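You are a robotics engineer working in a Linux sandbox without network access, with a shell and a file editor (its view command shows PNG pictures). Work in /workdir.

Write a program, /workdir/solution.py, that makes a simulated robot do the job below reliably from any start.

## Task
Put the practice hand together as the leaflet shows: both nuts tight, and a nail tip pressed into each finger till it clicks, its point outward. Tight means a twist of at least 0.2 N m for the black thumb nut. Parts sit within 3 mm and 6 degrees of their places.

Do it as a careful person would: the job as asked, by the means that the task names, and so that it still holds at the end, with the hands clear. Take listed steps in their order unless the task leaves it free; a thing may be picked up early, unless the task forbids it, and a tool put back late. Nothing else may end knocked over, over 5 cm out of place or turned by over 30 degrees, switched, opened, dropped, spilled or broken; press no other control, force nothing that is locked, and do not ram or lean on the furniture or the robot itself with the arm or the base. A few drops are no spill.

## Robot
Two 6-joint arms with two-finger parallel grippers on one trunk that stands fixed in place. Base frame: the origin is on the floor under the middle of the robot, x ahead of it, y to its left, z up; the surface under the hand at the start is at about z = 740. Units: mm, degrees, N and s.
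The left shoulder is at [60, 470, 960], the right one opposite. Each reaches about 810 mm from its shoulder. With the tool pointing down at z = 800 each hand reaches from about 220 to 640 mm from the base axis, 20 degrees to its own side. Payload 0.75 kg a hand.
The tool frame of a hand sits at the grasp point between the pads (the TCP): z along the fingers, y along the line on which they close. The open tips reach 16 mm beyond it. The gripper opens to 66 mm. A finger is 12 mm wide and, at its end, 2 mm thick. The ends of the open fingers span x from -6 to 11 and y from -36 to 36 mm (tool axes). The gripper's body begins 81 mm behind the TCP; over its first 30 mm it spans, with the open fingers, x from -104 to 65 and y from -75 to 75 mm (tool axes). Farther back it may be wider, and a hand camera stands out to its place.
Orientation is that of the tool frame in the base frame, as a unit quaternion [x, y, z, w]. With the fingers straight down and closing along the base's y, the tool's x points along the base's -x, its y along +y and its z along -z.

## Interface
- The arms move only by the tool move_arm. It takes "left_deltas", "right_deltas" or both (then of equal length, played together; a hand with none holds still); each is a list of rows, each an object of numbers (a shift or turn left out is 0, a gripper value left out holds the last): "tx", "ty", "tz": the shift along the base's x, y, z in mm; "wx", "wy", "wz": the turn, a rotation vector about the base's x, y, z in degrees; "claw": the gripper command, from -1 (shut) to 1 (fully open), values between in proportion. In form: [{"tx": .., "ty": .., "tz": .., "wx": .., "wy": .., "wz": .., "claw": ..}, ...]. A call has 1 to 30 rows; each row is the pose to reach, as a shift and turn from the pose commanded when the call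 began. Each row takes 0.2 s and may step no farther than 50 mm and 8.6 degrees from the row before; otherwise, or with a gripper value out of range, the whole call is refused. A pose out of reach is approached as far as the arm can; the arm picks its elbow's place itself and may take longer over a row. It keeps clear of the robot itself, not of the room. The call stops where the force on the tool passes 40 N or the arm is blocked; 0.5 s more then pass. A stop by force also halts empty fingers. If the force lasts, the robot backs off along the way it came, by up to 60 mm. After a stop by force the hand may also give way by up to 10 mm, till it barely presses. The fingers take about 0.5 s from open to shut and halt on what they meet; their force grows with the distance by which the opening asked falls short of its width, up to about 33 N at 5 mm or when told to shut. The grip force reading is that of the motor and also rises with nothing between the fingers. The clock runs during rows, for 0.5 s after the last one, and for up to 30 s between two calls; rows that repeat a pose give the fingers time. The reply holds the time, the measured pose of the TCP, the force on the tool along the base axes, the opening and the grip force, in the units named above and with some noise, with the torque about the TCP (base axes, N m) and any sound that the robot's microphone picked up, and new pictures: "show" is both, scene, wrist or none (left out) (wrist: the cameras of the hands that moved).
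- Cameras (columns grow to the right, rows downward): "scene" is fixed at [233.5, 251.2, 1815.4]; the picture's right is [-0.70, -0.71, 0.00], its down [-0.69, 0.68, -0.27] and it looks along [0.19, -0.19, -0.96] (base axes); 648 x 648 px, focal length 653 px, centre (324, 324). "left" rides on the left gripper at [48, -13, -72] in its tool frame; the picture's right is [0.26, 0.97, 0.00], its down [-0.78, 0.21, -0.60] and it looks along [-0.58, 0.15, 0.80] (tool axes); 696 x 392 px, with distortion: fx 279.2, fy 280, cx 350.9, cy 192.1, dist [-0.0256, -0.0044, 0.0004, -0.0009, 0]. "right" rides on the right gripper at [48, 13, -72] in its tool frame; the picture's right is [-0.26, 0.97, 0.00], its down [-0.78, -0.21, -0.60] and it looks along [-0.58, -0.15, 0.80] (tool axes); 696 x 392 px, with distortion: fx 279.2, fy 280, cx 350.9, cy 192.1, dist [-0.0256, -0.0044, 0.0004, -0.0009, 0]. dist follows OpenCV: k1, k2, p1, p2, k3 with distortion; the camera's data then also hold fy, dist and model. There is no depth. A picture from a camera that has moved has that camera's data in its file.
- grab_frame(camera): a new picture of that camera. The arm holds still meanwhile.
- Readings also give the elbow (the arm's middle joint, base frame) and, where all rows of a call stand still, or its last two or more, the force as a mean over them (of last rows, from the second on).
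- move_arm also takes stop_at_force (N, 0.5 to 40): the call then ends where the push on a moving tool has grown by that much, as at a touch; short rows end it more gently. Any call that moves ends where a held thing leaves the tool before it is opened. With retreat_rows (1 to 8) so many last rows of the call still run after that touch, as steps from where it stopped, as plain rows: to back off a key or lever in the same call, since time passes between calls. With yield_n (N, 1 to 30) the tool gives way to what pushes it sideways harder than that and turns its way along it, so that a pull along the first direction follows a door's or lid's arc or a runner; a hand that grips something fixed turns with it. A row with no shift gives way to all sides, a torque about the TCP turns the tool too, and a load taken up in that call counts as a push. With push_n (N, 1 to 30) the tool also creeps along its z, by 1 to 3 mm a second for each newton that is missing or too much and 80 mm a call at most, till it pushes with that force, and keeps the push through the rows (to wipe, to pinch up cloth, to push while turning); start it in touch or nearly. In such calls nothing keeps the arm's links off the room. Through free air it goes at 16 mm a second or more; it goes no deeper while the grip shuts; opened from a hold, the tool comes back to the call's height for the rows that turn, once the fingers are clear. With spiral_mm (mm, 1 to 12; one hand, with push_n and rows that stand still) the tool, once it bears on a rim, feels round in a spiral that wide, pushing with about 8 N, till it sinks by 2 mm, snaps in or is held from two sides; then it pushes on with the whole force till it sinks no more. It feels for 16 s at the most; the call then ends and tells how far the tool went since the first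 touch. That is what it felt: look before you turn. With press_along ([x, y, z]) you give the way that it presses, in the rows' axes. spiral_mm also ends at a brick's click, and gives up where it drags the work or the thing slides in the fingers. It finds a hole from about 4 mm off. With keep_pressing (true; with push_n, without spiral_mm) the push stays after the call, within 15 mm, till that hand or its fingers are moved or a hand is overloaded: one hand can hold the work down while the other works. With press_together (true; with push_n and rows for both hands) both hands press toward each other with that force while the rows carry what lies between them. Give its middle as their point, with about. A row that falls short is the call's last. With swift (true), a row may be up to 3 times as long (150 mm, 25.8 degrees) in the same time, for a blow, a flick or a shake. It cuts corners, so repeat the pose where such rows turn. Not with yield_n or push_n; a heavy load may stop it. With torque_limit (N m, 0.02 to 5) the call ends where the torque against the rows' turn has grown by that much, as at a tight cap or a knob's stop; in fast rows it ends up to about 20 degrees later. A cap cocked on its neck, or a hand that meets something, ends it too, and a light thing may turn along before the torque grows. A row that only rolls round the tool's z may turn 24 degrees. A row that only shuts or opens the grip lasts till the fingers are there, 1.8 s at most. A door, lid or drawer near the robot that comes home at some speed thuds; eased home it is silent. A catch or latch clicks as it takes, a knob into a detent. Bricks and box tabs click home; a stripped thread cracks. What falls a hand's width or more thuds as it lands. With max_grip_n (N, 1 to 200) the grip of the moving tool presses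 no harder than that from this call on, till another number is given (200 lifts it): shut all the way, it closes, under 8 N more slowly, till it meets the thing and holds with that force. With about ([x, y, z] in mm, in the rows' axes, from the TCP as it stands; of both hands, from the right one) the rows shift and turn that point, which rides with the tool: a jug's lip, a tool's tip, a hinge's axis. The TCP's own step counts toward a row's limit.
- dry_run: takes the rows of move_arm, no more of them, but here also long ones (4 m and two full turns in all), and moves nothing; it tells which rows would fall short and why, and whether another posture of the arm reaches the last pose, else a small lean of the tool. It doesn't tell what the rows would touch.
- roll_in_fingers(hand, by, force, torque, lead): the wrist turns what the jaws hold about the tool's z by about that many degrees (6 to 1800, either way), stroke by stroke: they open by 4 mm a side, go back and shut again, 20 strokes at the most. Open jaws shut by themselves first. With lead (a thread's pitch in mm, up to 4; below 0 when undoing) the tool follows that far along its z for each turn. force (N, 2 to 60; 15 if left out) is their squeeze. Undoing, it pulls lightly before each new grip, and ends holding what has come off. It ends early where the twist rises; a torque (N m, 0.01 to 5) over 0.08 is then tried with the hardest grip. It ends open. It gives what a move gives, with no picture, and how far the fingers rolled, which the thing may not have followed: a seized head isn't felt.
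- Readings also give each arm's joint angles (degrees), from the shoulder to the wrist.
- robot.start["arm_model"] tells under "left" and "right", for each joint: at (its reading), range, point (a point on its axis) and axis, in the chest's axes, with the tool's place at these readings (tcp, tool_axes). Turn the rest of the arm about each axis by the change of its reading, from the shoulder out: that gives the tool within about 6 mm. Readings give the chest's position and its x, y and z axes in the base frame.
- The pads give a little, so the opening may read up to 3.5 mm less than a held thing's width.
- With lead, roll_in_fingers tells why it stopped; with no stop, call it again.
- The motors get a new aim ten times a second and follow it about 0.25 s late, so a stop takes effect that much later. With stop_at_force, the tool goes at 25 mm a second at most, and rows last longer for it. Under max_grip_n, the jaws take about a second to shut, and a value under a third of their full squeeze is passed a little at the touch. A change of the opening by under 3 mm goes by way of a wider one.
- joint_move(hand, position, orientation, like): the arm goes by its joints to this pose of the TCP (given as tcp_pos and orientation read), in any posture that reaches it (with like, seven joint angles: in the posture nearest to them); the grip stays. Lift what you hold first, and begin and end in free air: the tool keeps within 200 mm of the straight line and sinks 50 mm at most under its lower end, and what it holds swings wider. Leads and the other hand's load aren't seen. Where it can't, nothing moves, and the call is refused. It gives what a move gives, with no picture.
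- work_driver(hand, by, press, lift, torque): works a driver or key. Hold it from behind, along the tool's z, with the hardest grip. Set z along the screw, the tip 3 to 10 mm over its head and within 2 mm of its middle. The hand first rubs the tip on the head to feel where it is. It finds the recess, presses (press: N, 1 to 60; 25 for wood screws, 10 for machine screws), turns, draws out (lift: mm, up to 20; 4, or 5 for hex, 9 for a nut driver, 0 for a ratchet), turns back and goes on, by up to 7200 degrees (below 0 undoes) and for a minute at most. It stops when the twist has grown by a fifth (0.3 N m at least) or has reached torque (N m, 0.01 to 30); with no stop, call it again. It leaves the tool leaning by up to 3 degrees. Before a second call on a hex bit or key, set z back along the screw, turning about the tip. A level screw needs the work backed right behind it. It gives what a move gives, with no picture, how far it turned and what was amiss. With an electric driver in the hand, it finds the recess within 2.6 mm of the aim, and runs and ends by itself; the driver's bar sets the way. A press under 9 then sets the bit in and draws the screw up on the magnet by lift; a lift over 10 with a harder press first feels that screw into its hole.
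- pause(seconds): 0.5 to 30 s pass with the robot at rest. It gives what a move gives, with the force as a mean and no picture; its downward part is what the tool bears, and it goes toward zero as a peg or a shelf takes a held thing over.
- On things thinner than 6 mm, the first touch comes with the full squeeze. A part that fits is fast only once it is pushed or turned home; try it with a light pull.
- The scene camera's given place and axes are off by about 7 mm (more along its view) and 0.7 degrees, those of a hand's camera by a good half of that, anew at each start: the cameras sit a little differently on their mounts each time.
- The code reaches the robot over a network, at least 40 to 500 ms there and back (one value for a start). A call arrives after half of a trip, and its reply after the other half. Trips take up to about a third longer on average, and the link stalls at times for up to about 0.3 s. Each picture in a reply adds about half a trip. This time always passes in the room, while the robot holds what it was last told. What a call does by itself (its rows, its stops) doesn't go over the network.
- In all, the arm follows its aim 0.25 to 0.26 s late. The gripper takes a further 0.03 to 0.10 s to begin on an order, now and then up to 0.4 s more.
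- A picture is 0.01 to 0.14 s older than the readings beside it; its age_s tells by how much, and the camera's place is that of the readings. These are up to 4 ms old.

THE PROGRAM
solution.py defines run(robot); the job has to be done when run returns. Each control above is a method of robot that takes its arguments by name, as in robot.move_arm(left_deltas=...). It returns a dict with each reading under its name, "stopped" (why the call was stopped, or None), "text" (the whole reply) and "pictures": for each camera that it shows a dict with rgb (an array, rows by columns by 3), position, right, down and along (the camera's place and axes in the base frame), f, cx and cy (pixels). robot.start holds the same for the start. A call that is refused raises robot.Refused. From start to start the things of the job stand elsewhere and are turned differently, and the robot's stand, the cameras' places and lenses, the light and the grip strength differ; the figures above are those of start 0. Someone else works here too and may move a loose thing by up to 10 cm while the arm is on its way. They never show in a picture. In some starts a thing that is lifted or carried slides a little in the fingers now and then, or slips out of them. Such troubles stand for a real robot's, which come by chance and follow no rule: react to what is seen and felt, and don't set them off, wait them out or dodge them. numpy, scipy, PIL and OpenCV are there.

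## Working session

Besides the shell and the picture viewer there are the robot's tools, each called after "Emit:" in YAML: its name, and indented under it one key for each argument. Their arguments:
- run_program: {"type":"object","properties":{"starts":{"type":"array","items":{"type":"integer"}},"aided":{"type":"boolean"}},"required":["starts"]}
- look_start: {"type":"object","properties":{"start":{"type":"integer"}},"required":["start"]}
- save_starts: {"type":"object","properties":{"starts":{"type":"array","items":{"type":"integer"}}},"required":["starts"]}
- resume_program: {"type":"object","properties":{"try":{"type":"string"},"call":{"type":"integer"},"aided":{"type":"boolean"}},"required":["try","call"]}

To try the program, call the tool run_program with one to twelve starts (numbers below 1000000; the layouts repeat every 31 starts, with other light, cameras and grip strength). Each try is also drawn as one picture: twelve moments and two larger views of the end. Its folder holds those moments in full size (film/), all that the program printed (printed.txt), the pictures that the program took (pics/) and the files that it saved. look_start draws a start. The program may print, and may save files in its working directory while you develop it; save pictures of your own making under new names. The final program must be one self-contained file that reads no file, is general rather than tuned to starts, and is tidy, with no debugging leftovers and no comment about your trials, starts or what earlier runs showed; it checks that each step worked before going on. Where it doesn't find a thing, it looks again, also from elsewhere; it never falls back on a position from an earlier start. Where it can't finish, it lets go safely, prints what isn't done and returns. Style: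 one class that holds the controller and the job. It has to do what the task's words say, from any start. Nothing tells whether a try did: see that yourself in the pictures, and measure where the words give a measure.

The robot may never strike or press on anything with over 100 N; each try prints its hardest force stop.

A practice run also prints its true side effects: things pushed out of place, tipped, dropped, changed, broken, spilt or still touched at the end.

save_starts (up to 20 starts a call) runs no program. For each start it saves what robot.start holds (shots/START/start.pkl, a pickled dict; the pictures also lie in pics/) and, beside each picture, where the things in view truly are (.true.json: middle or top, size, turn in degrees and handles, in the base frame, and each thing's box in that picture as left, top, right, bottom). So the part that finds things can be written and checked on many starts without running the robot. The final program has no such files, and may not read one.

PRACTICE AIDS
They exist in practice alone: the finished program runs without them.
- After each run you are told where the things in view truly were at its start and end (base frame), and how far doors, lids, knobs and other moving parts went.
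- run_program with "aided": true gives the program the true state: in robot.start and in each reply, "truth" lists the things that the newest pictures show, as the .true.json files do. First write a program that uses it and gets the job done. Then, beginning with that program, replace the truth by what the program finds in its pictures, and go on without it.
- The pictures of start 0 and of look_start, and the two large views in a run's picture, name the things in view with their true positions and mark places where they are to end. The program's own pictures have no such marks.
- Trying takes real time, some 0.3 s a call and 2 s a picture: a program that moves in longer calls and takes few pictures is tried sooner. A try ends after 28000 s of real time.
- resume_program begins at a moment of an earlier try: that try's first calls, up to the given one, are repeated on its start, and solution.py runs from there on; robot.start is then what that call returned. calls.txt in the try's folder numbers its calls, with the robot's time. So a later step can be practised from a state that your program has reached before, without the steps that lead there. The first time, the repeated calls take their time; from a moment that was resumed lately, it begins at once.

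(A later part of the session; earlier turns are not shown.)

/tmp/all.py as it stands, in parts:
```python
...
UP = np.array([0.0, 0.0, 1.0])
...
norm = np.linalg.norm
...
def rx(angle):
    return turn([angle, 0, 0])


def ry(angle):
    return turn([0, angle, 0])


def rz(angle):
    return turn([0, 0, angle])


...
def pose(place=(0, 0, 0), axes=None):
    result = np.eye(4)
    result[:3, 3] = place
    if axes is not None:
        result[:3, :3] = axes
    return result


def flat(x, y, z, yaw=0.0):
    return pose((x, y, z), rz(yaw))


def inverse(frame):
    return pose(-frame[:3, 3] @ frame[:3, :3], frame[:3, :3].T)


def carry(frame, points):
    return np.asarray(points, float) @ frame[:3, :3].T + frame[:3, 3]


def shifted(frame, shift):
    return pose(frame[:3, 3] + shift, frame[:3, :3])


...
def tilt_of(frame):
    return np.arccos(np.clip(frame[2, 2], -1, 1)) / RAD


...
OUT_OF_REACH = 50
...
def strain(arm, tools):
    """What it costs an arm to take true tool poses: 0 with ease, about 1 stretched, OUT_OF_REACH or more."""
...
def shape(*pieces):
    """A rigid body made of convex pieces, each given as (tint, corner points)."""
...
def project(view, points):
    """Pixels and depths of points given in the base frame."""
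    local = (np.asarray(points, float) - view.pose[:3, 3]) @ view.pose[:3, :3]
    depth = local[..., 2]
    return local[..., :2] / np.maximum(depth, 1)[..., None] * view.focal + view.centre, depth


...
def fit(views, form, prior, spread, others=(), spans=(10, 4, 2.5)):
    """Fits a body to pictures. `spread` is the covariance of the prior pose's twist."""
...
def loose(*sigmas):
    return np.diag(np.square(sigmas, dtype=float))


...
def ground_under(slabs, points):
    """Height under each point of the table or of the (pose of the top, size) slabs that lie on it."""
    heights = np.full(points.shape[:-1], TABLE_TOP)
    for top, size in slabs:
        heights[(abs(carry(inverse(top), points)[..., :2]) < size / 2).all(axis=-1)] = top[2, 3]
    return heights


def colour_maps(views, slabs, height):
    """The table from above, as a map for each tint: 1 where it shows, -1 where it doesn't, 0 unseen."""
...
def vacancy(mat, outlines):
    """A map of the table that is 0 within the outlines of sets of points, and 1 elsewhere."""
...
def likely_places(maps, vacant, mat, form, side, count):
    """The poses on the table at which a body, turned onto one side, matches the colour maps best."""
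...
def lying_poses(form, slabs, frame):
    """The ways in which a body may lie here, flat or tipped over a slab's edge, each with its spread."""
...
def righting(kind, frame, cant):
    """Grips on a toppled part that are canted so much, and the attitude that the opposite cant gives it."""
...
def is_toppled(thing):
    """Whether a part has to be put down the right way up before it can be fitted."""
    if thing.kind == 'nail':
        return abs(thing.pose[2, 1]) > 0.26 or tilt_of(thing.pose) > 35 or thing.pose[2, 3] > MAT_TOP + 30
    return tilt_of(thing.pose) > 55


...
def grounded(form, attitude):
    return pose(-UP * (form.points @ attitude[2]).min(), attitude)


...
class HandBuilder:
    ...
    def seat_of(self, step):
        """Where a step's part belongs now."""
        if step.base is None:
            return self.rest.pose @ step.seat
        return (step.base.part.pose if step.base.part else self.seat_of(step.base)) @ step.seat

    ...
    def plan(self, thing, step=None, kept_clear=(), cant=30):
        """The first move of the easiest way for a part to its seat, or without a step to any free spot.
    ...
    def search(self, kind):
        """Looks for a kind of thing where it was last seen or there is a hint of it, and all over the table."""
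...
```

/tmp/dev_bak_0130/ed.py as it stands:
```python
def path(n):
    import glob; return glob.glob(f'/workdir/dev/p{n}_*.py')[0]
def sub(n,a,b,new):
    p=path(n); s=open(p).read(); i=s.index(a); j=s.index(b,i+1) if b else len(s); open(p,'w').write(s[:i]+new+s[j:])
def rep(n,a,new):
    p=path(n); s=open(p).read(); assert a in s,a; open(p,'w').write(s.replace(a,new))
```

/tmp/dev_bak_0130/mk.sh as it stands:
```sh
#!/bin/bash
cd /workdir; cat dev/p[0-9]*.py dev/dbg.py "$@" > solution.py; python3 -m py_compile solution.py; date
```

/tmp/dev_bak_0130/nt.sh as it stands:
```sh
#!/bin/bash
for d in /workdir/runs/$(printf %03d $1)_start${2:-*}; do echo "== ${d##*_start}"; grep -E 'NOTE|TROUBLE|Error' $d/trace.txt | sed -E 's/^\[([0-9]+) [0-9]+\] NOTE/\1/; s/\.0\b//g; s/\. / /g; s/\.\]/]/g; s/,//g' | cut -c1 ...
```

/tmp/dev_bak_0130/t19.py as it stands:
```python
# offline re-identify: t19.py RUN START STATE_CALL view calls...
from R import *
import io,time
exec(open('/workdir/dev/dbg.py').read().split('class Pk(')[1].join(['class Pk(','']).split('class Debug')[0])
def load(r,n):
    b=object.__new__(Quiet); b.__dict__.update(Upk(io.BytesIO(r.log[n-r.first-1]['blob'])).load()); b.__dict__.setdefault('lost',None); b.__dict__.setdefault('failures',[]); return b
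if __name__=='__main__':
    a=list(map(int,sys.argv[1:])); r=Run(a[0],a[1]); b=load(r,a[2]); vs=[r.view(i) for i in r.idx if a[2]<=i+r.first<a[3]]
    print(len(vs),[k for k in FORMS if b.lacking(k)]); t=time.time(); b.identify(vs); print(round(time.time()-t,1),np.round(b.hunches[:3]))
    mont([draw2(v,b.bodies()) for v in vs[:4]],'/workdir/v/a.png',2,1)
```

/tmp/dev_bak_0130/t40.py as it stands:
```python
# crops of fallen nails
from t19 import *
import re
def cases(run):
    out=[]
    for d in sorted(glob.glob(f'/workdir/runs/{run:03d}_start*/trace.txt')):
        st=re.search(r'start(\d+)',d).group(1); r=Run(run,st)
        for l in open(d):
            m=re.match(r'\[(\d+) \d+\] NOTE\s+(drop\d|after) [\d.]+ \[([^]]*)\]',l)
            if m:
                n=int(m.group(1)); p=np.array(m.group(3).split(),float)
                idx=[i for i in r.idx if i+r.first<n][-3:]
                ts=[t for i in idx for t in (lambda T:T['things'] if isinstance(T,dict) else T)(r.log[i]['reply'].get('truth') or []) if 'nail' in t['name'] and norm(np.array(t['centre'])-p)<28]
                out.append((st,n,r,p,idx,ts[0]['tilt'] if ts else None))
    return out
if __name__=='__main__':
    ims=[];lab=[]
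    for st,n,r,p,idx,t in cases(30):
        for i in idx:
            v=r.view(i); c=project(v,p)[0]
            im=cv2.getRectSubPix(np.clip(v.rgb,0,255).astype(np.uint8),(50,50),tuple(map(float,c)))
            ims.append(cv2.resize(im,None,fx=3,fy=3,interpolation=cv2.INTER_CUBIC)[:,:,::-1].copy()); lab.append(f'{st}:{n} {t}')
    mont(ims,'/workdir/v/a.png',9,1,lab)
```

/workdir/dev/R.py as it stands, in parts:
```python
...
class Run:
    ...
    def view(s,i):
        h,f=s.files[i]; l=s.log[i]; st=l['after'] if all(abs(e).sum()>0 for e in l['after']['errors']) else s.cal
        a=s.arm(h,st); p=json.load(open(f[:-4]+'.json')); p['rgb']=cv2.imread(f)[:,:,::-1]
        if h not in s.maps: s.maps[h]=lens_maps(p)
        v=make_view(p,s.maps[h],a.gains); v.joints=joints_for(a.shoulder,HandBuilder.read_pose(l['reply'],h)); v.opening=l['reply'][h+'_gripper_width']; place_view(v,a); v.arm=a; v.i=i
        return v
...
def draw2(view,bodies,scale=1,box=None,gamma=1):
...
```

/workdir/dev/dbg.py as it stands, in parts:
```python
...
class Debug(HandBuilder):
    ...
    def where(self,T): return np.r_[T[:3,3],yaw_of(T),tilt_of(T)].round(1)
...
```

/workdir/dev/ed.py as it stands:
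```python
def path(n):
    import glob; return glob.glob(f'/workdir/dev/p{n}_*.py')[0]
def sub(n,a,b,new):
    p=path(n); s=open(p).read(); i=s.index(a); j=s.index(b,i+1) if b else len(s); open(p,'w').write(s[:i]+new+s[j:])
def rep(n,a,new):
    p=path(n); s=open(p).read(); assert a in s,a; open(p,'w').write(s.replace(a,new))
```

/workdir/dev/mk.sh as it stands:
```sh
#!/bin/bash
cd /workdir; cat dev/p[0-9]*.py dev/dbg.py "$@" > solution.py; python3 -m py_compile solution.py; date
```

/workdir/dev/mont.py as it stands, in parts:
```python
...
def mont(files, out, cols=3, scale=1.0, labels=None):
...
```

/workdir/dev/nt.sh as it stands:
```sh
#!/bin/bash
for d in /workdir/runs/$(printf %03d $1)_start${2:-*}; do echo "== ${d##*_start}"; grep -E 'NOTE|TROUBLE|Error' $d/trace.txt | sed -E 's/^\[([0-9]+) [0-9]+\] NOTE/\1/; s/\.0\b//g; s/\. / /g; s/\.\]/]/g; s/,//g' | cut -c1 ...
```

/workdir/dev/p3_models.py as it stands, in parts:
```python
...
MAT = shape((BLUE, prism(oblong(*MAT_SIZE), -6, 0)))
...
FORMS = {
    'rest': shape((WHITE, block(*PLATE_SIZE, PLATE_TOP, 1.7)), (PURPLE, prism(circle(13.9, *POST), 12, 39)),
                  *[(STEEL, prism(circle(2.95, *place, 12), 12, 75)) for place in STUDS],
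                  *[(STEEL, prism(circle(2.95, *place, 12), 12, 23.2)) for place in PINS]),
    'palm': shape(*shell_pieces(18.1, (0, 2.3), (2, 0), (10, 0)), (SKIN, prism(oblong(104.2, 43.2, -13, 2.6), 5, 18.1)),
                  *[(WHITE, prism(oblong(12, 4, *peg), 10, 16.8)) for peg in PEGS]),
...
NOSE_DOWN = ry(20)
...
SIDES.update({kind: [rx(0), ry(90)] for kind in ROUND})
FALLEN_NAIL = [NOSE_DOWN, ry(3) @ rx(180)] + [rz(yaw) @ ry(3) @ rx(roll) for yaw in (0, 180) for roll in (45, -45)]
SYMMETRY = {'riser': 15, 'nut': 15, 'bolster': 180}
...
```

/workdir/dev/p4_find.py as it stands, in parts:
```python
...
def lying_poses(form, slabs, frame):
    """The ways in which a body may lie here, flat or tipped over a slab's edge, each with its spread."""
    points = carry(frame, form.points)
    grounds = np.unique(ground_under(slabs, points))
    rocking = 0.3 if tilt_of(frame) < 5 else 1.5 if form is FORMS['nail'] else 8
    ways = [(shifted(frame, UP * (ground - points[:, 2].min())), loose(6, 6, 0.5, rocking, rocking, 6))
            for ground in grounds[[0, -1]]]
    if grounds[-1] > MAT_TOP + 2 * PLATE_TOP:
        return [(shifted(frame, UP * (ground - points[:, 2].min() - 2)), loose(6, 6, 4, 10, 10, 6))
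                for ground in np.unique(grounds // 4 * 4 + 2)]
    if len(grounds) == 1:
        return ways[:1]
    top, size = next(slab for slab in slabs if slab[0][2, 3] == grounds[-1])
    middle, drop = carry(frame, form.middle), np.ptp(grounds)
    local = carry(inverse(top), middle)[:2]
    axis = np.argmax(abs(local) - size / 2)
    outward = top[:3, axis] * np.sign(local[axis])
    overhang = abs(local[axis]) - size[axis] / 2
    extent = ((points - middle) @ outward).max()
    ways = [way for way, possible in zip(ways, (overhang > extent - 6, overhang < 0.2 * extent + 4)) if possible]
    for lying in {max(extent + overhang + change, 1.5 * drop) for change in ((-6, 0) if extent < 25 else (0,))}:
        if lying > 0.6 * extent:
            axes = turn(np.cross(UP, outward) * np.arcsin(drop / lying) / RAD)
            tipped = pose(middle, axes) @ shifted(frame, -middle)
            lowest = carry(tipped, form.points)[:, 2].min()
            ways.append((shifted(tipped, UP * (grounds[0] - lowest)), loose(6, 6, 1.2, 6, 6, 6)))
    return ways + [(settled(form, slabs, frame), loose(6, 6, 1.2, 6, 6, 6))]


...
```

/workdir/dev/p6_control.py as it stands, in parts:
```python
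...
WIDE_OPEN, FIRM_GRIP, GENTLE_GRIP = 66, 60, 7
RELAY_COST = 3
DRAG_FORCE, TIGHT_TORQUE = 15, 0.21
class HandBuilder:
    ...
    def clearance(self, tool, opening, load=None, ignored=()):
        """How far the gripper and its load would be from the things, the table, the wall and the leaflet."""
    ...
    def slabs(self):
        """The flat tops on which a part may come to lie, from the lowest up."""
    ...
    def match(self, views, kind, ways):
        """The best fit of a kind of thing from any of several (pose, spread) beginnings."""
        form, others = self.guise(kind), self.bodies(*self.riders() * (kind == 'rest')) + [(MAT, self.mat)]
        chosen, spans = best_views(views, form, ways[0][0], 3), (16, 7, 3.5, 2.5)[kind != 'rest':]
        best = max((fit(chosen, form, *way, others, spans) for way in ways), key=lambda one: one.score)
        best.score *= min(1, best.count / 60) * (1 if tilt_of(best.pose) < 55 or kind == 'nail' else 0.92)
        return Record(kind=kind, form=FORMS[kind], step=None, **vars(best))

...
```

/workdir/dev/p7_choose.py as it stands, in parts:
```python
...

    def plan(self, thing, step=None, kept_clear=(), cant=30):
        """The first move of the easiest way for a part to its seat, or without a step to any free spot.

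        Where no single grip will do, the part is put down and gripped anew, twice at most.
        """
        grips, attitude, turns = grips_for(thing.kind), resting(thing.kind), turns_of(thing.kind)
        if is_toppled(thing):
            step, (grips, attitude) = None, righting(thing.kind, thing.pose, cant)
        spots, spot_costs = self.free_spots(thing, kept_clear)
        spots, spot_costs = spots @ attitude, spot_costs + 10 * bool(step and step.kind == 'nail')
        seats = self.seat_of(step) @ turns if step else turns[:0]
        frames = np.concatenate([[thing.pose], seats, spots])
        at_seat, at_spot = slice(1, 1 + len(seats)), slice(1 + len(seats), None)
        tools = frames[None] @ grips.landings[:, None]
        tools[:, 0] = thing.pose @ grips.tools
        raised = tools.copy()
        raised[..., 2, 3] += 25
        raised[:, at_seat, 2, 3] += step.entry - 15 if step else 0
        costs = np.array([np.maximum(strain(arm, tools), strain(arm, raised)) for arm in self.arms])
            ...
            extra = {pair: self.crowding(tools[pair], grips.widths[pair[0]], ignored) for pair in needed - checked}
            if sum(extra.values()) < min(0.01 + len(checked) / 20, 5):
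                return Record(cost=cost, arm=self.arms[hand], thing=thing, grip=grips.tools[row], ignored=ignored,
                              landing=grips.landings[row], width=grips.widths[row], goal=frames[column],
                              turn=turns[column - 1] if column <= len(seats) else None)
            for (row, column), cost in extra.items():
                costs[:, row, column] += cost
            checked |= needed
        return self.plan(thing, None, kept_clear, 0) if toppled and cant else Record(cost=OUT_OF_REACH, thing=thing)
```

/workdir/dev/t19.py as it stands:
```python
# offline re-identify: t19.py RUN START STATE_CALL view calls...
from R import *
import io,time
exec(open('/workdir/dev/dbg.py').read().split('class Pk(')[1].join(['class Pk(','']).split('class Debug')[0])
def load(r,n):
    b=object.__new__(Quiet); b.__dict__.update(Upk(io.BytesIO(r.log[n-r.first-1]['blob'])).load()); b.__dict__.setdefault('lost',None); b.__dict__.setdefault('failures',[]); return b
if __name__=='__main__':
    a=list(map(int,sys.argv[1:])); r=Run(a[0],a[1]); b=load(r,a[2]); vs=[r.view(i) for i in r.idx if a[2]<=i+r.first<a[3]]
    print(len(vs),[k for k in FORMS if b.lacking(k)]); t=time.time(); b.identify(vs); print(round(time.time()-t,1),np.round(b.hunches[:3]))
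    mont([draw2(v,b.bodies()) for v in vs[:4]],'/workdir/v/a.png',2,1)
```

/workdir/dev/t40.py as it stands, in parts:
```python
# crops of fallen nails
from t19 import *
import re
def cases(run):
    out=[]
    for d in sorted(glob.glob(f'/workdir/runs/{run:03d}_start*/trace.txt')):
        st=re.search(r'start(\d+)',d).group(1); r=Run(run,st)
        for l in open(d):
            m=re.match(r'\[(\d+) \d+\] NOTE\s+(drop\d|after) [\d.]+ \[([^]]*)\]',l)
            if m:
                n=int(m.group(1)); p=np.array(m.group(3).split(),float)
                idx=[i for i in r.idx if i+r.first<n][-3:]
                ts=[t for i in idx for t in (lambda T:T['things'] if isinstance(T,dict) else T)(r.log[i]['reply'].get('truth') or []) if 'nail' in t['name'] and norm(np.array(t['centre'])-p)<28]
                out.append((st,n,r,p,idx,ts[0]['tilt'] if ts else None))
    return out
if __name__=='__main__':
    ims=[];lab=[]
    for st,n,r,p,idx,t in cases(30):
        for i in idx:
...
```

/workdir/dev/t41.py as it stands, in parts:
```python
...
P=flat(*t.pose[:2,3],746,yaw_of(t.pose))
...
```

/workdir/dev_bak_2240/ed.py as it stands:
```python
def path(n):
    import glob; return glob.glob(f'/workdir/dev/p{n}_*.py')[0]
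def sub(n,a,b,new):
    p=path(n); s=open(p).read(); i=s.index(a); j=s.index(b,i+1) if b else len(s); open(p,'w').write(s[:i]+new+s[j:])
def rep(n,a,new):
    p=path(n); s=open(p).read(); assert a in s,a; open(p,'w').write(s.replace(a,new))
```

```bash
cd /workdir/dev; python3 - <<'EOF'
from ed import *
rep(7,"        return self.plan(thing, None, kept_clear, 0) if toppled and cant else Record(cost=OUT_OF_REACH, thing=thing)","        if is_toppled(thing) and cant:\n            return self.plan(thing, None, kept_clear, 0)\n        return Record(cost=OUT_OF_REACH, thing=thing)")
EOF
cat >> t41.py <<'EOF'
t.pose=P@grounded(t.form,FALLEN_NAIL[1]); g,a=righting('nail',t.pose,30); print(b.where(t.pose))
for T in g.tools: print(round(float(strain(b.arms[1],t.pose@T)),1),round(b.clearance(t.pose@T,19,None,[t]),1),end=' | ')
EOF
python3 t41.py
```

```text
0.2 right 14 20 0 1 [0. 0. 0.] [ 395.4 -127.7  798.   179.5    0. ] 0.0
0.6 right 14.0 0 0 1 [0. 0. 0.] [ 464.9 -153.3  750.8 -120.5  177. ] 0.0
1.4 right 28.5 17 28 1 [0. 0. 0.] [ 464.9 -153.3  752.   149.5    0. ] 0.0
1.4 right 28.5 17 28 1 [0. 0. 0.] [ 464.9 -153.3  752.   -30.5    0. ] 0.0
[ 462.9 -140.7  750.8 -166.7  177. ]
62.4 2.1 | 63.1 2.2 | 58.9 2.6 | 59.5 2.6 | 65.7 -0.0 | 66.5 0.2 | 53.7 3.2 | 54.7 3.2 | 
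```

```bash
cd /workdir/dev; python3 - <<'EOF'
from ed import *
rep(7,'''        seats = self.seat_of(step) @ turns''','''        if not cant:
            later = spots[:, None] @ righting(thing.kind, thing.pose, RIGHTING_CANT)[0].tools
            spot_costs += np.min([strain(arm, later) for arm in self.arms], axis=(0, 2), initial=10)
            spot_costs += self.dice.random(len(spots))
        seats = self.seat_of(step) @ turns''')
rep(7,"kept_clear=(), cant=30):","kept_clear=(), cant=RIGHTING_CANT):")
rep(7,"        Where no single grip will do, the part is put down and gripped anew, twice at most.\n","        Where no single grip will do, the part is put down and gripped anew, twice at most. A toppled part is righted\n        first, and if that can't be done where it lies, it is moved to where it can.\n")
rep(6,"RELAY_COST = 3","RELAY_COST, RIGHTING_CANT = 3, 30")
EOF
python3 t41.py; bash mk.sh dev/e19.py
```

```text
0.2 right 14 20 0 1 [0. 0. 0.] [ 395.4 -127.7  798.   179.5    0. ] 0.0
0.8 right 14.0 0 0 1 [0. 0. 0.] [ 464.9 -153.3  750.8   -0.5  177. ] 0.1
1.5 right 28.5 17 28 1 [0. 0. 0.] [ 514.9 -153.7  752.   119.5    0. ] 0.1
1.4 right 28.5 17 28 1 [0. 0. 0.] [ 464.9 -153.3  752.   -90.5    0. ] 0.1
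[ 462.9 -140.7  750.8 -166.7  177. ]
62.4 2.1 | 63.1 2.2 | 58.9 2.6 | 59.5 2.6 | 65.7 -0.0 | 66.5 0.2 | 53.7 3.2 | 54.7 3.2 | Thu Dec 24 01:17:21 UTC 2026
```

Emit:
run_program:
  starts: [1015,992,997,1000]
  aided: true

```text
start 1015: the program ran to its end; ended at 668 s after 311 calls; force stops 0; side effects: none; picture: runs/031_start1015/film.png
truly, at the start (base frame, mm): hand rest middle [423.0, 22.0, 784.0], turned 3.0 degrees; round riser middle [626.0, 259.0, 749.0], turned 120.0 degrees; round riser middle [420.0, 321.0, 755.0], turned -6.0 degrees; finger bolster middle [359.0, 213.0, 760.0], turned 164.0 degrees; palm shell middle [517.0, 205.0, 755.0], turned -90.0 degrees; practice thumb middle [572.0, -443.0, 749.0], turned 1.0 degrees; medium practice finger middle [591.0, -57.0, 755.0], turned 168.0 degrees; long practice finger middle [499.0, -368.0, 755.0], turned -29.0 degrees; medium practice finger middle [522.0, -234.0, 755.0], turned -90.0 degrees; short practice finger middle [297.0, -182.0, 752.0], turned 168.0 degrees; domed hand shell middle [603.0, 361.0, 753.0], turned -93.0 degrees; black thumb nut middle [601.0, -154.0, 752.0], turned 77.0 degrees; black thumb nut middle [299.0, 39.0, 747.0], turned 2.0 degrees; red nail tip middle [408.0, -130.0, 757.0], turned -90.0 degrees; red nail tip middle [408.0, -180.0, 757.0], turned -90.0 degrees; red nail tip middle [408.0, -230.0, 757.0], turned -90.0 degrees
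truly, at the end (base frame, mm): hand rest middle [423.0, 22.0, 784.0], turned 3.0 degrees; round riser middle [626.0, 259.0, 749.0], turned 120.0 degrees; round riser middle [420.0, 321.0, 755.0], turned -6.0 degrees; finger bolster middle [359.0, 213.0, 760.0], turned 164.0 degrees; palm shell middle [517.0, 205.0, 755.0], turned -90.0 degrees; practice thumb middle [572.0, -443.0, 749.0], turned 1.0 degrees; medium practice finger middle [591.0, -57.0, 755.0], turned 168.0 degrees; long practice finger middle [500.0, -368.0, 755.0], turned -29.0 degrees; medium practice finger middle [522.0, -234.0, 755.0], turned -90.0 degrees; short practice finger middle [297.0, -182.0, 752.0], turned 168.0 degrees; domed hand shell middle [603.0, 361.0, 753.0], turned -93.0 degrees; black thumb nut middle [601.0, -154.0, 752.0], turned 77.0 degrees; black thumb nut middle [299.0, 39.0, 747.0], turned 2.0 degrees; red nail tip middle [477.0, -161.0, 750.0], turned -63.0 degrees; red nail tip middle [362.0, -137.0, 751.0], turned 20.0 degrees; blue work board middle [458.0, 20.0, 749.0], turned -90.0 degrees
wall 602 cpu 45

start 992: the program ran to its end; ended at 672 s after 314 calls; force stops 0; side effects: none; picture: runs/031_start992/film.png
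truly, at the start (base frame, mm): hand rest middle [461.0, 25.0, 784.0], turned -90.0 degrees; round riser middle [294.0, 133.0, 749.0], turned -126.0 degrees; round riser middle [286.0, -86.0, 749.0], turned 83.0 degrees; finger bolster middle [320.0, 371.0, 760.0], turned 64.0 degrees; palm shell middle [517.0, 205.0, 755.0], turned -90.0 degrees; practice thumb middle [553.0, -327.0, 755.0], turned -65.0 degrees; medium practice finger middle [578.0, -139.0, 755.0], turned 74.0 degrees; long practice finger middle [333.0, -429.0, 749.0], turned 116.0 degrees; medium practice finger middle [498.0, -90.0, 755.0], turned 93.0 degrees; short practice finger middle [583.0, -422.0, 749.0], turned -153.0 degrees; domed hand shell middle [547.0, 370.0, 753.0], turned -133.0 degrees; black thumb nut middle [616.0, -236.0, 747.0], turned 127.0 degrees; black thumb nut middle [561.0, -264.0, 752.0], turned 22.0 degrees; red nail tip middle [408.0, -130.0, 757.0], turned -90.0 degrees; red nail tip middle [408.0, -180.0, 757.0], turned -90.0 degrees; red nail tip middle [408.0, -230.0, 757.0], turned -90.0 degrees
truly, at the end (base frame, mm): hand rest middle [461.0, 25.0, 784.0], turned -90.0 degrees; round riser middle [294.0, 133.0, 749.0], turned -126.0 degrees; round riser middle [286.0, -86.0, 749.0], turned 83.0 degrees; finger bolster middle [320.0, 371.0, 760.0], turned 64.0 degrees; palm shell middle [517.0, 205.0, 755.0], turned -90.0 degrees; practice thumb middle [498.0, -306.0, 755.0], turned -70.0 degrees; medium practice finger middle [578.0, -139.0, 755.0], turned 74.0 degrees; long practice finger middle [333.0, -429.0, 749.0], turned 116.0 degrees; medium practice finger middle [498.0, -90.0, 755.0], turned 93.0 degrees; short practice finger middle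 [583.0, -422.0, 749.0], turned -153.0 degrees; domed hand shell middle [547.0, 370.0, 753.0], turned -133.0 degrees; black thumb nut middle [616.0, -236.0, 747.0], turned 127.0 degrees; black thumb nut middle [561.0, -264.0, 752.0], turned 22.0 degrees; red nail tip middle [481.0, -233.0, 750.0], turned -159.0 degrees; red nail tip middle [408.0, -180.0, 757.0], turned -90.0 degrees; red nail tip middle [408.0, -230.0, 757.0], turned -90.0 degrees
wall 646 cpu 47

start 997: the program ran to its end; ended at 667 s after 338 calls; force stops 0; side effects: none; picture: runs/031_start997/film.png
truly, at the start (base frame, mm): hand rest middle [504.0, -40.0, 784.0], turned 86.0 degrees; round riser middle [339.0, 80.0, 755.0], turned 15.0 degrees; round riser middle [279.0, 233.0, 749.0], turned -94.0 degrees; finger bolster middle [332.0, 266.0, 760.0], turned 92.0 degrees; palm shell middle [517.0, 155.0, 755.0], turned -90.0 degrees; practice thumb middle [509.0, -501.0, 749.0], turned 71.0 degrees; medium practice finger middle [560.0, -180.0, 755.0], turned 84.0 degrees; long practice finger middle [564.0, -406.0, 755.0], turned 103.0 degrees; medium practice finger middle [518.0, -288.0, 755.0], turned 172.0 degrees; short practice finger middle [294.0, -166.0, 753.0], turned 147.0 degrees; domed hand shell middle [511.0, 337.0, 753.0], turned 12.0 degrees; black thumb nut middle [614.0, -255.0, 750.0], turned 65.0 degrees; black thumb nut middle [325.0, -263.0, 752.0], turned 161.0 degrees; red nail tip middle [408.0, -180.0, 757.0], turned -90.0 degrees; red nail tip middle [408.0, -230.0, 757.0], turned -90.0 degrees; red nail tip middle [408.0, -280.0, 757.0], turned -90.0 degrees
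truly, at the end (base frame, mm): hand rest middle [504.0, -40.0, 784.0], turned 86.0 degrees; round riser middle [339.0, 80.0, 755.0], turned 15.0 degrees; round riser middle [279.0, 233.0, 749.0], turned -94.0 degrees; finger bolster middle [332.0, 266.0, 760.0], turned 92.0 degrees; palm shell middle [517.0, 155.0, 755.0], turned -90.0 degrees; practice thumb middle [509.0, -501.0, 749.0], turned 71.0 degrees; medium practice finger middle [560.0, -180.0, 755.0], turned 84.0 degrees; long practice finger middle [564.0, -406.0, 755.0], turned 103.0 degrees; medium practice finger middle [518.0, -288.0, 755.0], turned 172.0 degrees; short practice finger middle [294.0, -166.0, 753.0], turned 147.0 degrees; domed hand shell middle [511.0, 337.0, 753.0], turned 13.0 degrees; black thumb nut middle [614.0, -255.0, 750.0], turned 65.0 degrees; black thumb nut middle [325.0, -263.0, 752.0], turned 161.0 degrees; red nail tip middle [355.0, -205.0, 750.0], turned 4.0 degrees; red nail tip middle [408.0, -280.0, 757.0], turned -90.0 degrees; blue work board middle [458.0, -30.0, 749.0], turned -90.0 degrees
wall 625 cpu 52

start 1000: the program ran to its end; ended at 657 s after 336 calls; force stops 0; side effects: none; picture: runs/031_start1000/film.png
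truly, at the start (base frame, mm): hand rest middle [482.0, 73.0, 784.0], turned 77.0 degrees; round riser middle [496.0, 405.0, 755.0], turned -86.0 degrees; round riser middle [272.0, 286.0, 749.0], turned -88.0 degrees; finger bolster middle [326.0, 390.0, 759.0], turned 43.0 degrees; palm shell middle [538.0, 243.0, 755.0], turned -92.0 degrees; practice thumb middle [330.0, -424.0, 749.0], turned 19.0 degrees; medium practice finger middle [602.0, -214.0, 755.0], turned -15.0 degrees; long practice finger middle [556.0, -323.0, 755.0], turned 81.0 degrees; medium practice finger middle [464.0, -225.0, 755.0], turned -172.0 degrees; short practice finger middle [520.0, -144.0, 755.0], turned -92.0 degrees; domed hand shell middle [602.0, 396.0, 753.0], turned -10.0 degrees; black thumb nut middle [276.0, -229.0, 746.0], turned 96.0 degrees; black thumb nut middle [356.0, -188.0, 752.0], turned -100.0 degrees; red nail tip middle [415.0, -87.0, 757.0], turned -92.0 degrees; red nail tip middle [413.0, -137.0, 757.0], turned -92.0 degrees; red nail tip middle [411.0, -187.0, 757.0], turned -92.0 degrees
truly, at the end (base frame, mm): hand rest middle [482.0, 73.0, 784.0], turned 77.0 degrees; round riser middle [496.0, 405.0, 755.0], turned -86.0 degrees; round riser middle [272.0, 286.0, 749.0], turned -88.0 degrees; finger bolster middle [325.0, 390.0, 759.0], turned 43.0 degrees; palm shell middle [538.0, 243.0, 755.0], turned -92.0 degrees; practice thumb middle [330.0, -424.0, 749.0], turned 19.0 degrees; medium practice finger middle [602.0, -214.0, 755.0], turned -15.0 degrees; long practice finger middle [556.0, -323.0, 755.0], turned 81.0 degrees; medium practice finger middle [464.0, -225.0, 755.0], turned -172.0 degrees; short practice finger middle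 [521.0, -144.0, 755.0], turned -92.0 degrees; domed hand shell middle [602.0, 396.0, 753.0], turned -10.0 degrees; black thumb nut middle [276.0, -229.0, 746.0], turned 96.0 degrees; black thumb nut middle [356.0, -188.0, 752.0], turned -100.0 degrees; red nail tip middle [362.0, -116.0, 750.0], turned -43.0 degrees; red nail tip middle [411.0, -187.0, 757.0], turned -92.0 degrees; blue work board middle [471.0, 61.0, 749.0], turned -92.0 degrees
wall 624 cpu 47
```

```bash
cd /workdir/dev; W=100 bash nt.sh 31
```

```text
== 1000
68 held 12.9 0.98 [-0.5 0.1 -1.2 0.7 -0.5 0.1]
76 drop0 0.86 [504 -207 753] -172 [180 -0] T 173
83 fail the nail has rolled over in the jaws
92 after 0.91 [505 -208 754] -171 [-179 -4] T 173
114 after 0.91 [344 -56 753] 86 [-180 1] T 173
123 fail the nail slipped out of the jaws
133 after 0.95 [360 -310 754] 119 [132 -1] T 44
142 fail the nail slipped out of the jaws
151 after 0.85 [355 -310 752] 114 [-179 2] T 170
160 held 12.9 0.96 [-0.9 0.1 0.1 0.1 1.7 0]
168 drop0 0.91 [505 -215 751] 147 [1 21] T 20
180 held 12.6 0.92 [0.6 -0.1 1 -0.2 -1 1.4]
188 drop0 0.94 [506 -216 750] 128 [3 22] T 20
196 fail the nail has rolled over in the jaws
205 after 0.94 [509 -218 751] 136 [45 1] T 44
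226 after 0.9 [511 -214 750] 86 [1 21] T 20
237 held 12.9 0.97 [-0.3 -0 0.2 -0.1 -1.2 1]
245 drop0 0.75 [328 -98 752] -155 [179 1] T 173
259 vault 99 [0 -2.8 0.2] 0 [0.7 2.7 -1.3] [170 173 0]
269 after 0.96 [346 -127 753] 99 [-180 1] T 173
285 vault 93 [-3.2 -0.6 -1.9] 13.3 [-1.7 -4.4 3.6] [170 29 0]
295 after 0.71 [341 -112 751] -26 [47 2] T 44
317 after 0.96 [340 -68 751] -121 [-1 20] T 20
328 held 12.9 0.94 [-0.1 -0.1 0.7 -0.1 -1.1 0.6]
336 drop0 0.79 [339 -116 751] -133 [-45 2] T 44
== 1015
66 held 13 0.96 [-0.9 0.1 -0.5 -0.3 1.1 0.4]
74 drop0 0.87 [353 -438 745] 108 [46 2] T 44
95 after 0.93 [484 -151 751] 150 [1 21] T 20
105 held 13 0.97 [0.4 0.1 -0.8 0.5 -0.3 0.3]
113 drop0 0.93 [492 -156 751] -172 [45 2] T 44
135 after 0.95 [458 -156 751] -150 [-0 20] T 20
147 held 12.8 0.92 [-0.5 0.1 0.1 0.3 -0.2 0.7]
155 drop0 0.92 [492 -156 751] -127 [-46 2] T 44
176 after 0.97 [458 -157 751] -150 [-0 20] T 20
187 held 13 0.94 [1.6 0 0.3 0 -0.1 0.1]
195 drop0 0.94 [465 -155 752] -155 [45 0] T 44
216 after 0.93 [460 -149 751] 150 [2 21] T 20
227 held 13 0.94 [0.1 -0.1 0.1 -0 -1.4 0.3]
235 drop0 0.68 [492 -162 751] -70 [45 3] T 44
237 fail the nail is not where it was
246 after 0.7 [492 -162 751] -72 [47 2] T 44
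248 fail the nail is not where it was
258 after 0.7 [492 -162 752] -73 [48 1] T 44
260 fail the nail is not where it was
269 after 0.92 [492 -160 751] 108 [-45 3] T 44
293 after 0.96 [459 -159 751] -153 [-1 20] T 20
303 held 12.8 0.95 [0.1 -0 0.9 -0.5 0.4 -0]
311 drop0 0.89 [344 -134 753] 108 [180 1] T 173
== 992
67 held 12.5 0.94 [-1.1 -0 -0 0.2 0.1 0.3]
75 drop0 0.96 [532 -231 749] -24 [7 5] T 170
86 held 12.7 0.98 [0 0.3 -1.6 0.3 39.1 8.3]
94 drop0 0.85 [468 -281 751] -68 [-45 2] T 44
116 after 0.95 [471 -270 752] -99 [-4 22] T 20
126 held 12.7 0.89 [-0.1 0.1 -1 0.3 -2 -0.2]
134 drop0 0.92 [498 -221 754] 9 [169 -2] T 173
150 vault 96 [-0.1 0.9 -2.2] 13.5 [2.2 1 4.4] [156 0 0]
160 after 0.73 [475 -265 753] -88 [-180 1] T 173
174 vault 93 [-3.6 -0.1 -2.1] 13.3 [-6.4 -1.7 4.5] [20 0 0]
184 after 0.92 [477 -265 751] 120 [1 21] T 20
197 held 12.5 0.93 [0.8 0.2 2.1 -0.1 -0.9 0.6]
205 drop0 0.9 [467 -202 751] 145 [44 2] T 44
226 after 0.89 [472 -232 752] 91 [3 22] T 20
237 held 12.5 0.92 [0.3 -0.1 -0.6 -0 -1.9 -0.3]
245 drop0 0.9 [478 -230 752] 64 [-46 0] T 44
269 after 0.86 [482 -219 752] -60 [-0 22] T 20
281 held 12.7 0.91 [-0.8 0.2 1.8 -0.3 -3.4 0.5]
289 drop0 0.81 [479 -235 753] 8 [180 1] T 173
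304 vault 99 [-4.6 0 -2.1] 13 [-5.1 -2 4.8] [25 0 0]
314 after 0.88 [475 -241 751] 110 [-47 3] T 44
== 997
66 held 12.8 0.97 [0.5 0 -0.2 0.1 0.3 -0]
74 drop0 0.87 [465 -301 751] 127 [45 2] T 44
96 after 0.94 [477 -255 751] 29 [0 22] T 20
106 held 12.8 0.97 [-0.7 0.3 -0.5 -0.1 0.3 -1.1]
144 drop0 0.97 [414 -460 744] 30 [0 21] T 20
156 held 12.8 0.94 [-0.6 -0 -0.1 0.1 -0.2 0.1]
165 drop0 0.85 [378 -211 751] -47 [-44 2] T 44
186 after 0.95 [477 -264 751] -35 [-4 22] T 20
198 held 12.8 0.9 [-0.8 0.1 0.6 -0.1 -1.3 -0.6]
207 drop0 0.68 [352 -462 743] -5 [14 7] T 173
216 fail the nail has rolled over in the jaws
225 after 0.82 [352 -461 742] -8 [11 4] T 173
233 fail the nail has rolled over in the jaws
242 after 0.89 [352 -460 746] -6 [180 2] T 173
249 fail the nail has rolled over in the jaws
258 after 0.92 [353 -458 747] -6 [176 2] T 173
280 after 0.82 [389 -483 746] -179 [179 2] T 173
289 held 12.8 0.95 [-0.7 -0 -0.3 -0.1 -0.7 0]
297 drop0 0.89 [470 -263 753] 147 [180 1] T 170
311 vault 96 [-3.9 -1.1 -0.8] 13.3 [-3.2 -4.8 4.5] [173 25 0]
321 after 0.97 [371 -210 752] -91 [-3 21] T 20
329 fail the nail has rolled over in the jaws
338 after 0.93 [370 -207 751] -86 [46 2] T 44
```

```bash
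cd /workdir/dev; cat > t42.py <<'EOF'
from t40 import *
rows=[]
for st in (1000,1015,992,997):
    r=Run(31,st)
    for i in r.idx[24:]:
        th=[t for t in r.log[i]['after']['things'] if t[0]=='nail' and tilt_of(t[1])>15 and not t[4]]
        if not th: continue
        P=th[-1][1]; v=r.view(i); e=carry(inverse(P),v.pose[:3,3]); c=project(v,carry(P,(5,0,0)))[0]
        if norm(e)<260 and 30<c[0]<660 and 25<c[1]<200: rows.append((abs(e[2])/norm(e),norm(e),st,i,v,P,c,e))
rows.sort(key=lambda x:x[0]+x[1]/500)
ims=[];lab=[]
for a,d,st,i,v,P,c,e in rows[:8]+[x for x in rows if x[7][2]<0][:4]:
    h=int(20*280/d); box=(int(c[0])-h,max(int(c[1])-h,0),int(c[0])+h,max(int(c[1])-h,0)+2*h)
    ims.append(cv2.resize(draw2(v,[(FORMS['nail'],P)],5,box),(260,260))); lab.append(f'{st}:{i} {np.degrees(np.arcsin(e[2]/d)):.0f}')
mont(ims,'/workdir/v/a.png',4,1,lab)
EOF
python3 t42.py
```

```text
(no output)
```

View /workdir/v/a.png

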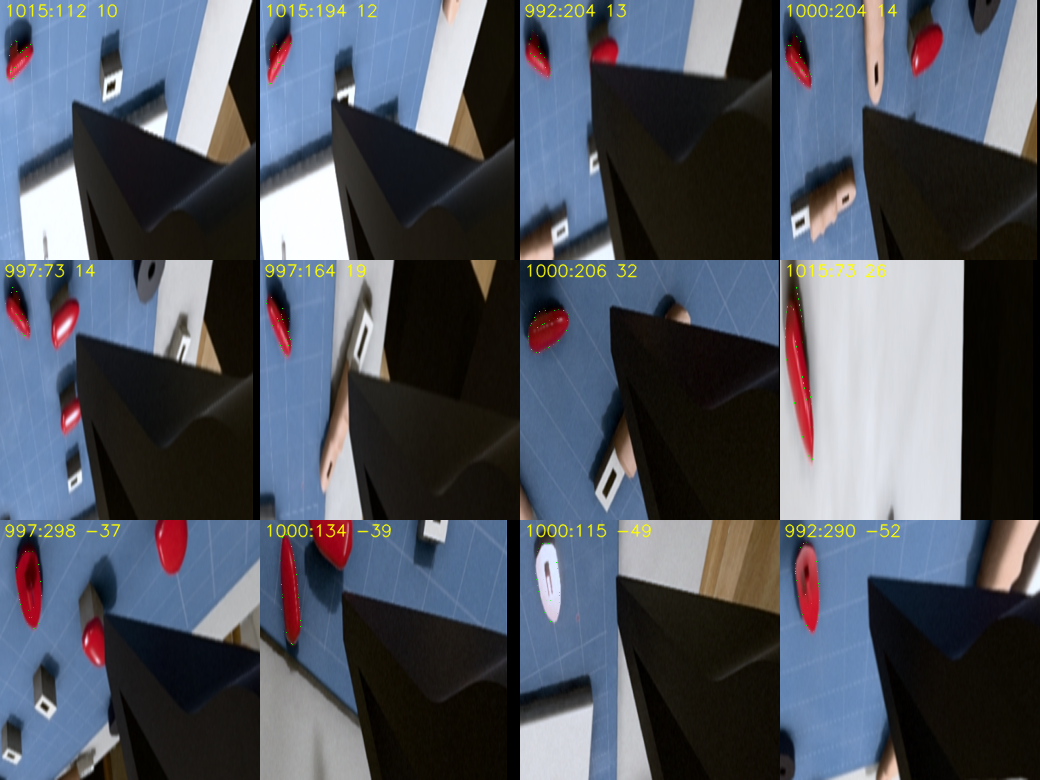

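```bash
cd /workdir/dev; sed -i 's/,int(c\[0\])+h,max(int(c\[1\])-h,0)+2\*h)/,2*h,2*h)/; s/,5,box),(260,260))/,260\/2\/h,box,0.7),(260,260))/' t42.py; python3 t42.py
```

```text
(no output)
```

View /workdir/v/a.png

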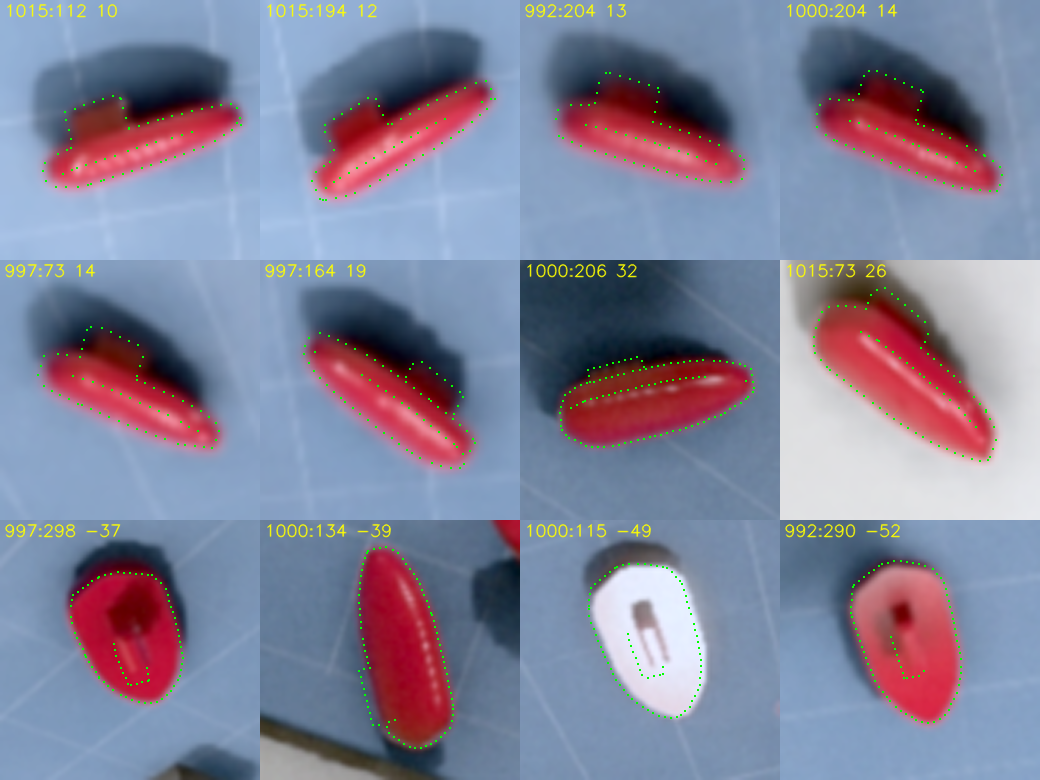

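```bash
cd /workdir/dev; python3 - <<'EOF'
from ed import *
rep(3,"FALLEN_NAIL = [NOSE_DOWN, ry(3) @ rx(180)] + [rz(yaw) @ ry(3) @ rx(roll) for yaw in (0, 180) for roll in (45, -45)]","""FALLEN_NAIL = [pose(axes=NOSE_DOWN), pose(axes=ry(4) @ rx(180))] + [
    end @ pose(axes=ry(2) @ rx(roll)) for end in (pose(), flat(9, 0, 0, 180)) for roll in (45, -45)]""")
rep(4,"""    rocking = 0.3 if tilt_of(frame) < 5 else 1.5 if form is FORMS['nail'] else 8
    ways = [(shifted(frame, UP * (ground - points[:, 2].min())), loose(6, 6, 0.5, rocking, rocking, 6))
            for ground in grounds[[0, -1]]]""","""    rocking = (0.1, 0.7, 0.7) if form is FORMS['nail'] else (0.5, 0.3, 0.3) if tilt_of(frame) < 5 else (0.5, 8, 8)
    ways = [(shifted(frame, UP * (ground - points[:, 2].min())), loose(6, 6, *rocking, 6))
            for ground in grounds[[0, -1]]]""")
EOF
cat > t43.py <<'EOF'
from t19 import *
import re
np.set_printoptions(precision=2,suppress=True,linewidth=200)
run=int(sys.argv[1]); res={}
for d in sorted(glob.glob(f'/workdir/runs/{run:03d}_start*/trace.txt')):
    st=re.search(r'start(\d+)',d).group(1); r=Run(run,st)
    for l in open(d):
        m=re.match(r'\[(\d+) \d+\] NOTE\s+(drop\d|after) [\d.]+ \[([^]]*)\].* T (\d+)',l)
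        if not m: continue
        n=int(m.group(1)); p=np.array(m.group(3).split(),float); T=int(m.group(4))
        b=load(r,n); b.say=lambda *a:None; t=min([t for t in b.things if t.kind=='nail'],key=lambda t:norm(t.pose[:3,3]-p)); b.things=[x for x in b.things if x is not t]
        vs=[r.view(i) for i in [i for i in r.idx if i<n][-3:]]
        maps=colour_maps(vs,b.slabs(),14)
        pl=min(likely_places(maps,vacancy(b.mat,[]),b.mat,FORMS['nail'],rx(0),6),key=lambda P:norm((P[:3,3]-p)[:2]))
        sc=np.array([b.match(vs,'nail',lying_poses(FORMS['nail'],b.slabs(),pl@A)).score for A in FALLEN_NAIL])
        k=0 if T<30 else 1 if T>100 else 2+sc[2:].argmax(); mar=sc[k]-np.delete(sc,k).max()
        res.setdefault(min(k,2),[]).append((sc[k],mar))
        if mar<0.12 or sc[k]<0.75: print(st,n,T,sc)
for k,v in res.items(): print(k,len(v),np.min(v,axis=0),np.mean(v,axis=0))
EOF
python3 t43.py 31
```

```text
1000 76 173 [0.57 0.72 0.5  0.58 0.49 0.48]
1000 92 173 [0.57 0.7  0.54 0.49 0.48 0.43]
1000 114 173 [0.59 0.68 0.5  0.63 0.51 0.38]
1000 188 20 [0.49 0.44 0.52 0.48 0.49 0.58]
1000 245 173 [0.59 0.72 0.53 0.53 0.49 0.52]
1015 311 173 [0.68 0.78 0.42 0.73 0.55 0.54]
992 75 170 [0.49 0.5  0.42 0.5  0.64 0.5 ]
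992 134 173 [0.59 0.54 0.44 0.42 0.5  0.56]
992 160 173 [0.62 0.68 0.71 0.43 0.36 0.53]
992 245 44 [0.44 0.46 0.59 0.38 0.5  0.73]
992 289 173 [0.57 0.69 0.48 0.61 0.52 0.4 ]
997 96 20 [0.4  0.43 0.38 0.39 0.39 0.37]
997 144 20 [0.   0.   0.   0.   0.04 0.03]
997 186 20 [0.45 0.47 0.35 0.47 0.53 0.39]
997 207 173 [0.51 0.63 0.53 0.43 0.46 0.63]
997 225 173 [0.51 0.62 0.52 0.45 0.52 0.6 ]
997 297 170 [0.63 0.76 0.44 0.67 0.6  0.51]
1 17 [ 0.5  -0.14] [0.71 0.08]
2 19 [0.73 0.14] [0.87 0.22]
0 17 [ 0.   -0.09] [0.72 0.17]
```

```bash
cd /workdir/dev; cat > t44.py <<'EOF'
from t19 import *
import re
np.set_printoptions(precision=2,suppress=True,linewidth=200)
def cases(run):
  for d in sorted(glob.glob(f'/workdir/runs/{run:03d}_start*/trace.txt')):
    st=re.search(r'start(\d+)',d).group(1); r=Run(run,st)
    for l in open(d):
        m=re.match(r'\[(\d+) \d+\] NOTE\s+(drop\d|after) [\d.]+ \[([^]]*)\].* T (\d+)',l)
        if not m: continue
        n=int(m.group(1)); p=np.array(m.group(3).split(),float); T=int(m.group(4))
        b=load(r,n); b.say=lambda *a:None; t=min([t for t in b.things if t.kind=='nail'],key=lambda t:norm(t.pose[:3,3]-p)); b.things=[x for x in b.things if x is not t]
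        yield st,n,T,b,t,[r.view(i) for i in [i for i in r.idx if i<n][-3:]]
if __name__=='__main__':
  shell=shape(FORMS['nail'].pieces[0]); ims=[]
  for st,n,T,b,t,vs in cases(31):
    if T<100 or t.pose[2,2]>0: continue
    out=[]
    for F in (FORMS['nail'],shell):
        f=fit(vs,F,t.pose,loose(3,3,3,8,8,5),[(MAT,b.mat)],(5,3,2)); out+=[round(f.score,2),round(f.pose[2,3]-ground_under(b.slabs(),f.pose[None,:3,3])[0],1),round(-np.degrees(f.pose[2,0])),round(np.degrees(f.pose[2,1])),'|']
    print(st,n,T,*out)
    if len(ims)<12:
      for v in vs:
        c=project(v,carry(f.pose,(5,0,0)))[0]; ims.append(draw2(v,[(FORMS['nail'],f.pose)],4,(int(c[0])-25,int(c[1])-25,50,50),0.7))
  mont(ims,'/workdir/v/a.png',6,1)
EOF
python3 t44.py
```

```text
1000 76 173 0.95 5.8 -6 1 | 0.96 5.6 -6 2 |
1000 92 173 0.9 6.3 -4 -2 | 0.94 5.9 -6 1 |
1000 114 173 0.95 6.7 0 -3 | 0.97 6.6 -1 -3 |
1000 151 170 0.96 5.9 1 -18 | 0.99 5.8 1 -17 |
1000 245 173 0.81 5.4 -4 11 | 0.85 5.1 -4 7 |
1000 269 173 0.97 6.2 -1 -2 | 0.99 6.2 -1 -2 |
1015 311 173 0.97 6.7 -4 1 | 0.99 6.6 -4 -1 |
992 134 173 0.91 6.8 -2 12 | 0.93 6.9 -2 12 |
992 160 173 0.87 7.6 0 13 | 0.9 7.2 -1 13 |
992 289 173 0.86 6.1 -5 0 | 0.88 6.2 -3 -1 |
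997 242 173 0.94 5.4 0 10 | 0.94 5.5 1 8 |
997 258 173 0.95 5.4 0 9 | 0.96 5.4 0 10 |
997 280 173 0.92 5.3 -6 4 | 0.96 5.1 -6 11 |
997 297 170 0.92 6.2 -3 1 | 0.94 6.0 -3 3 |
```

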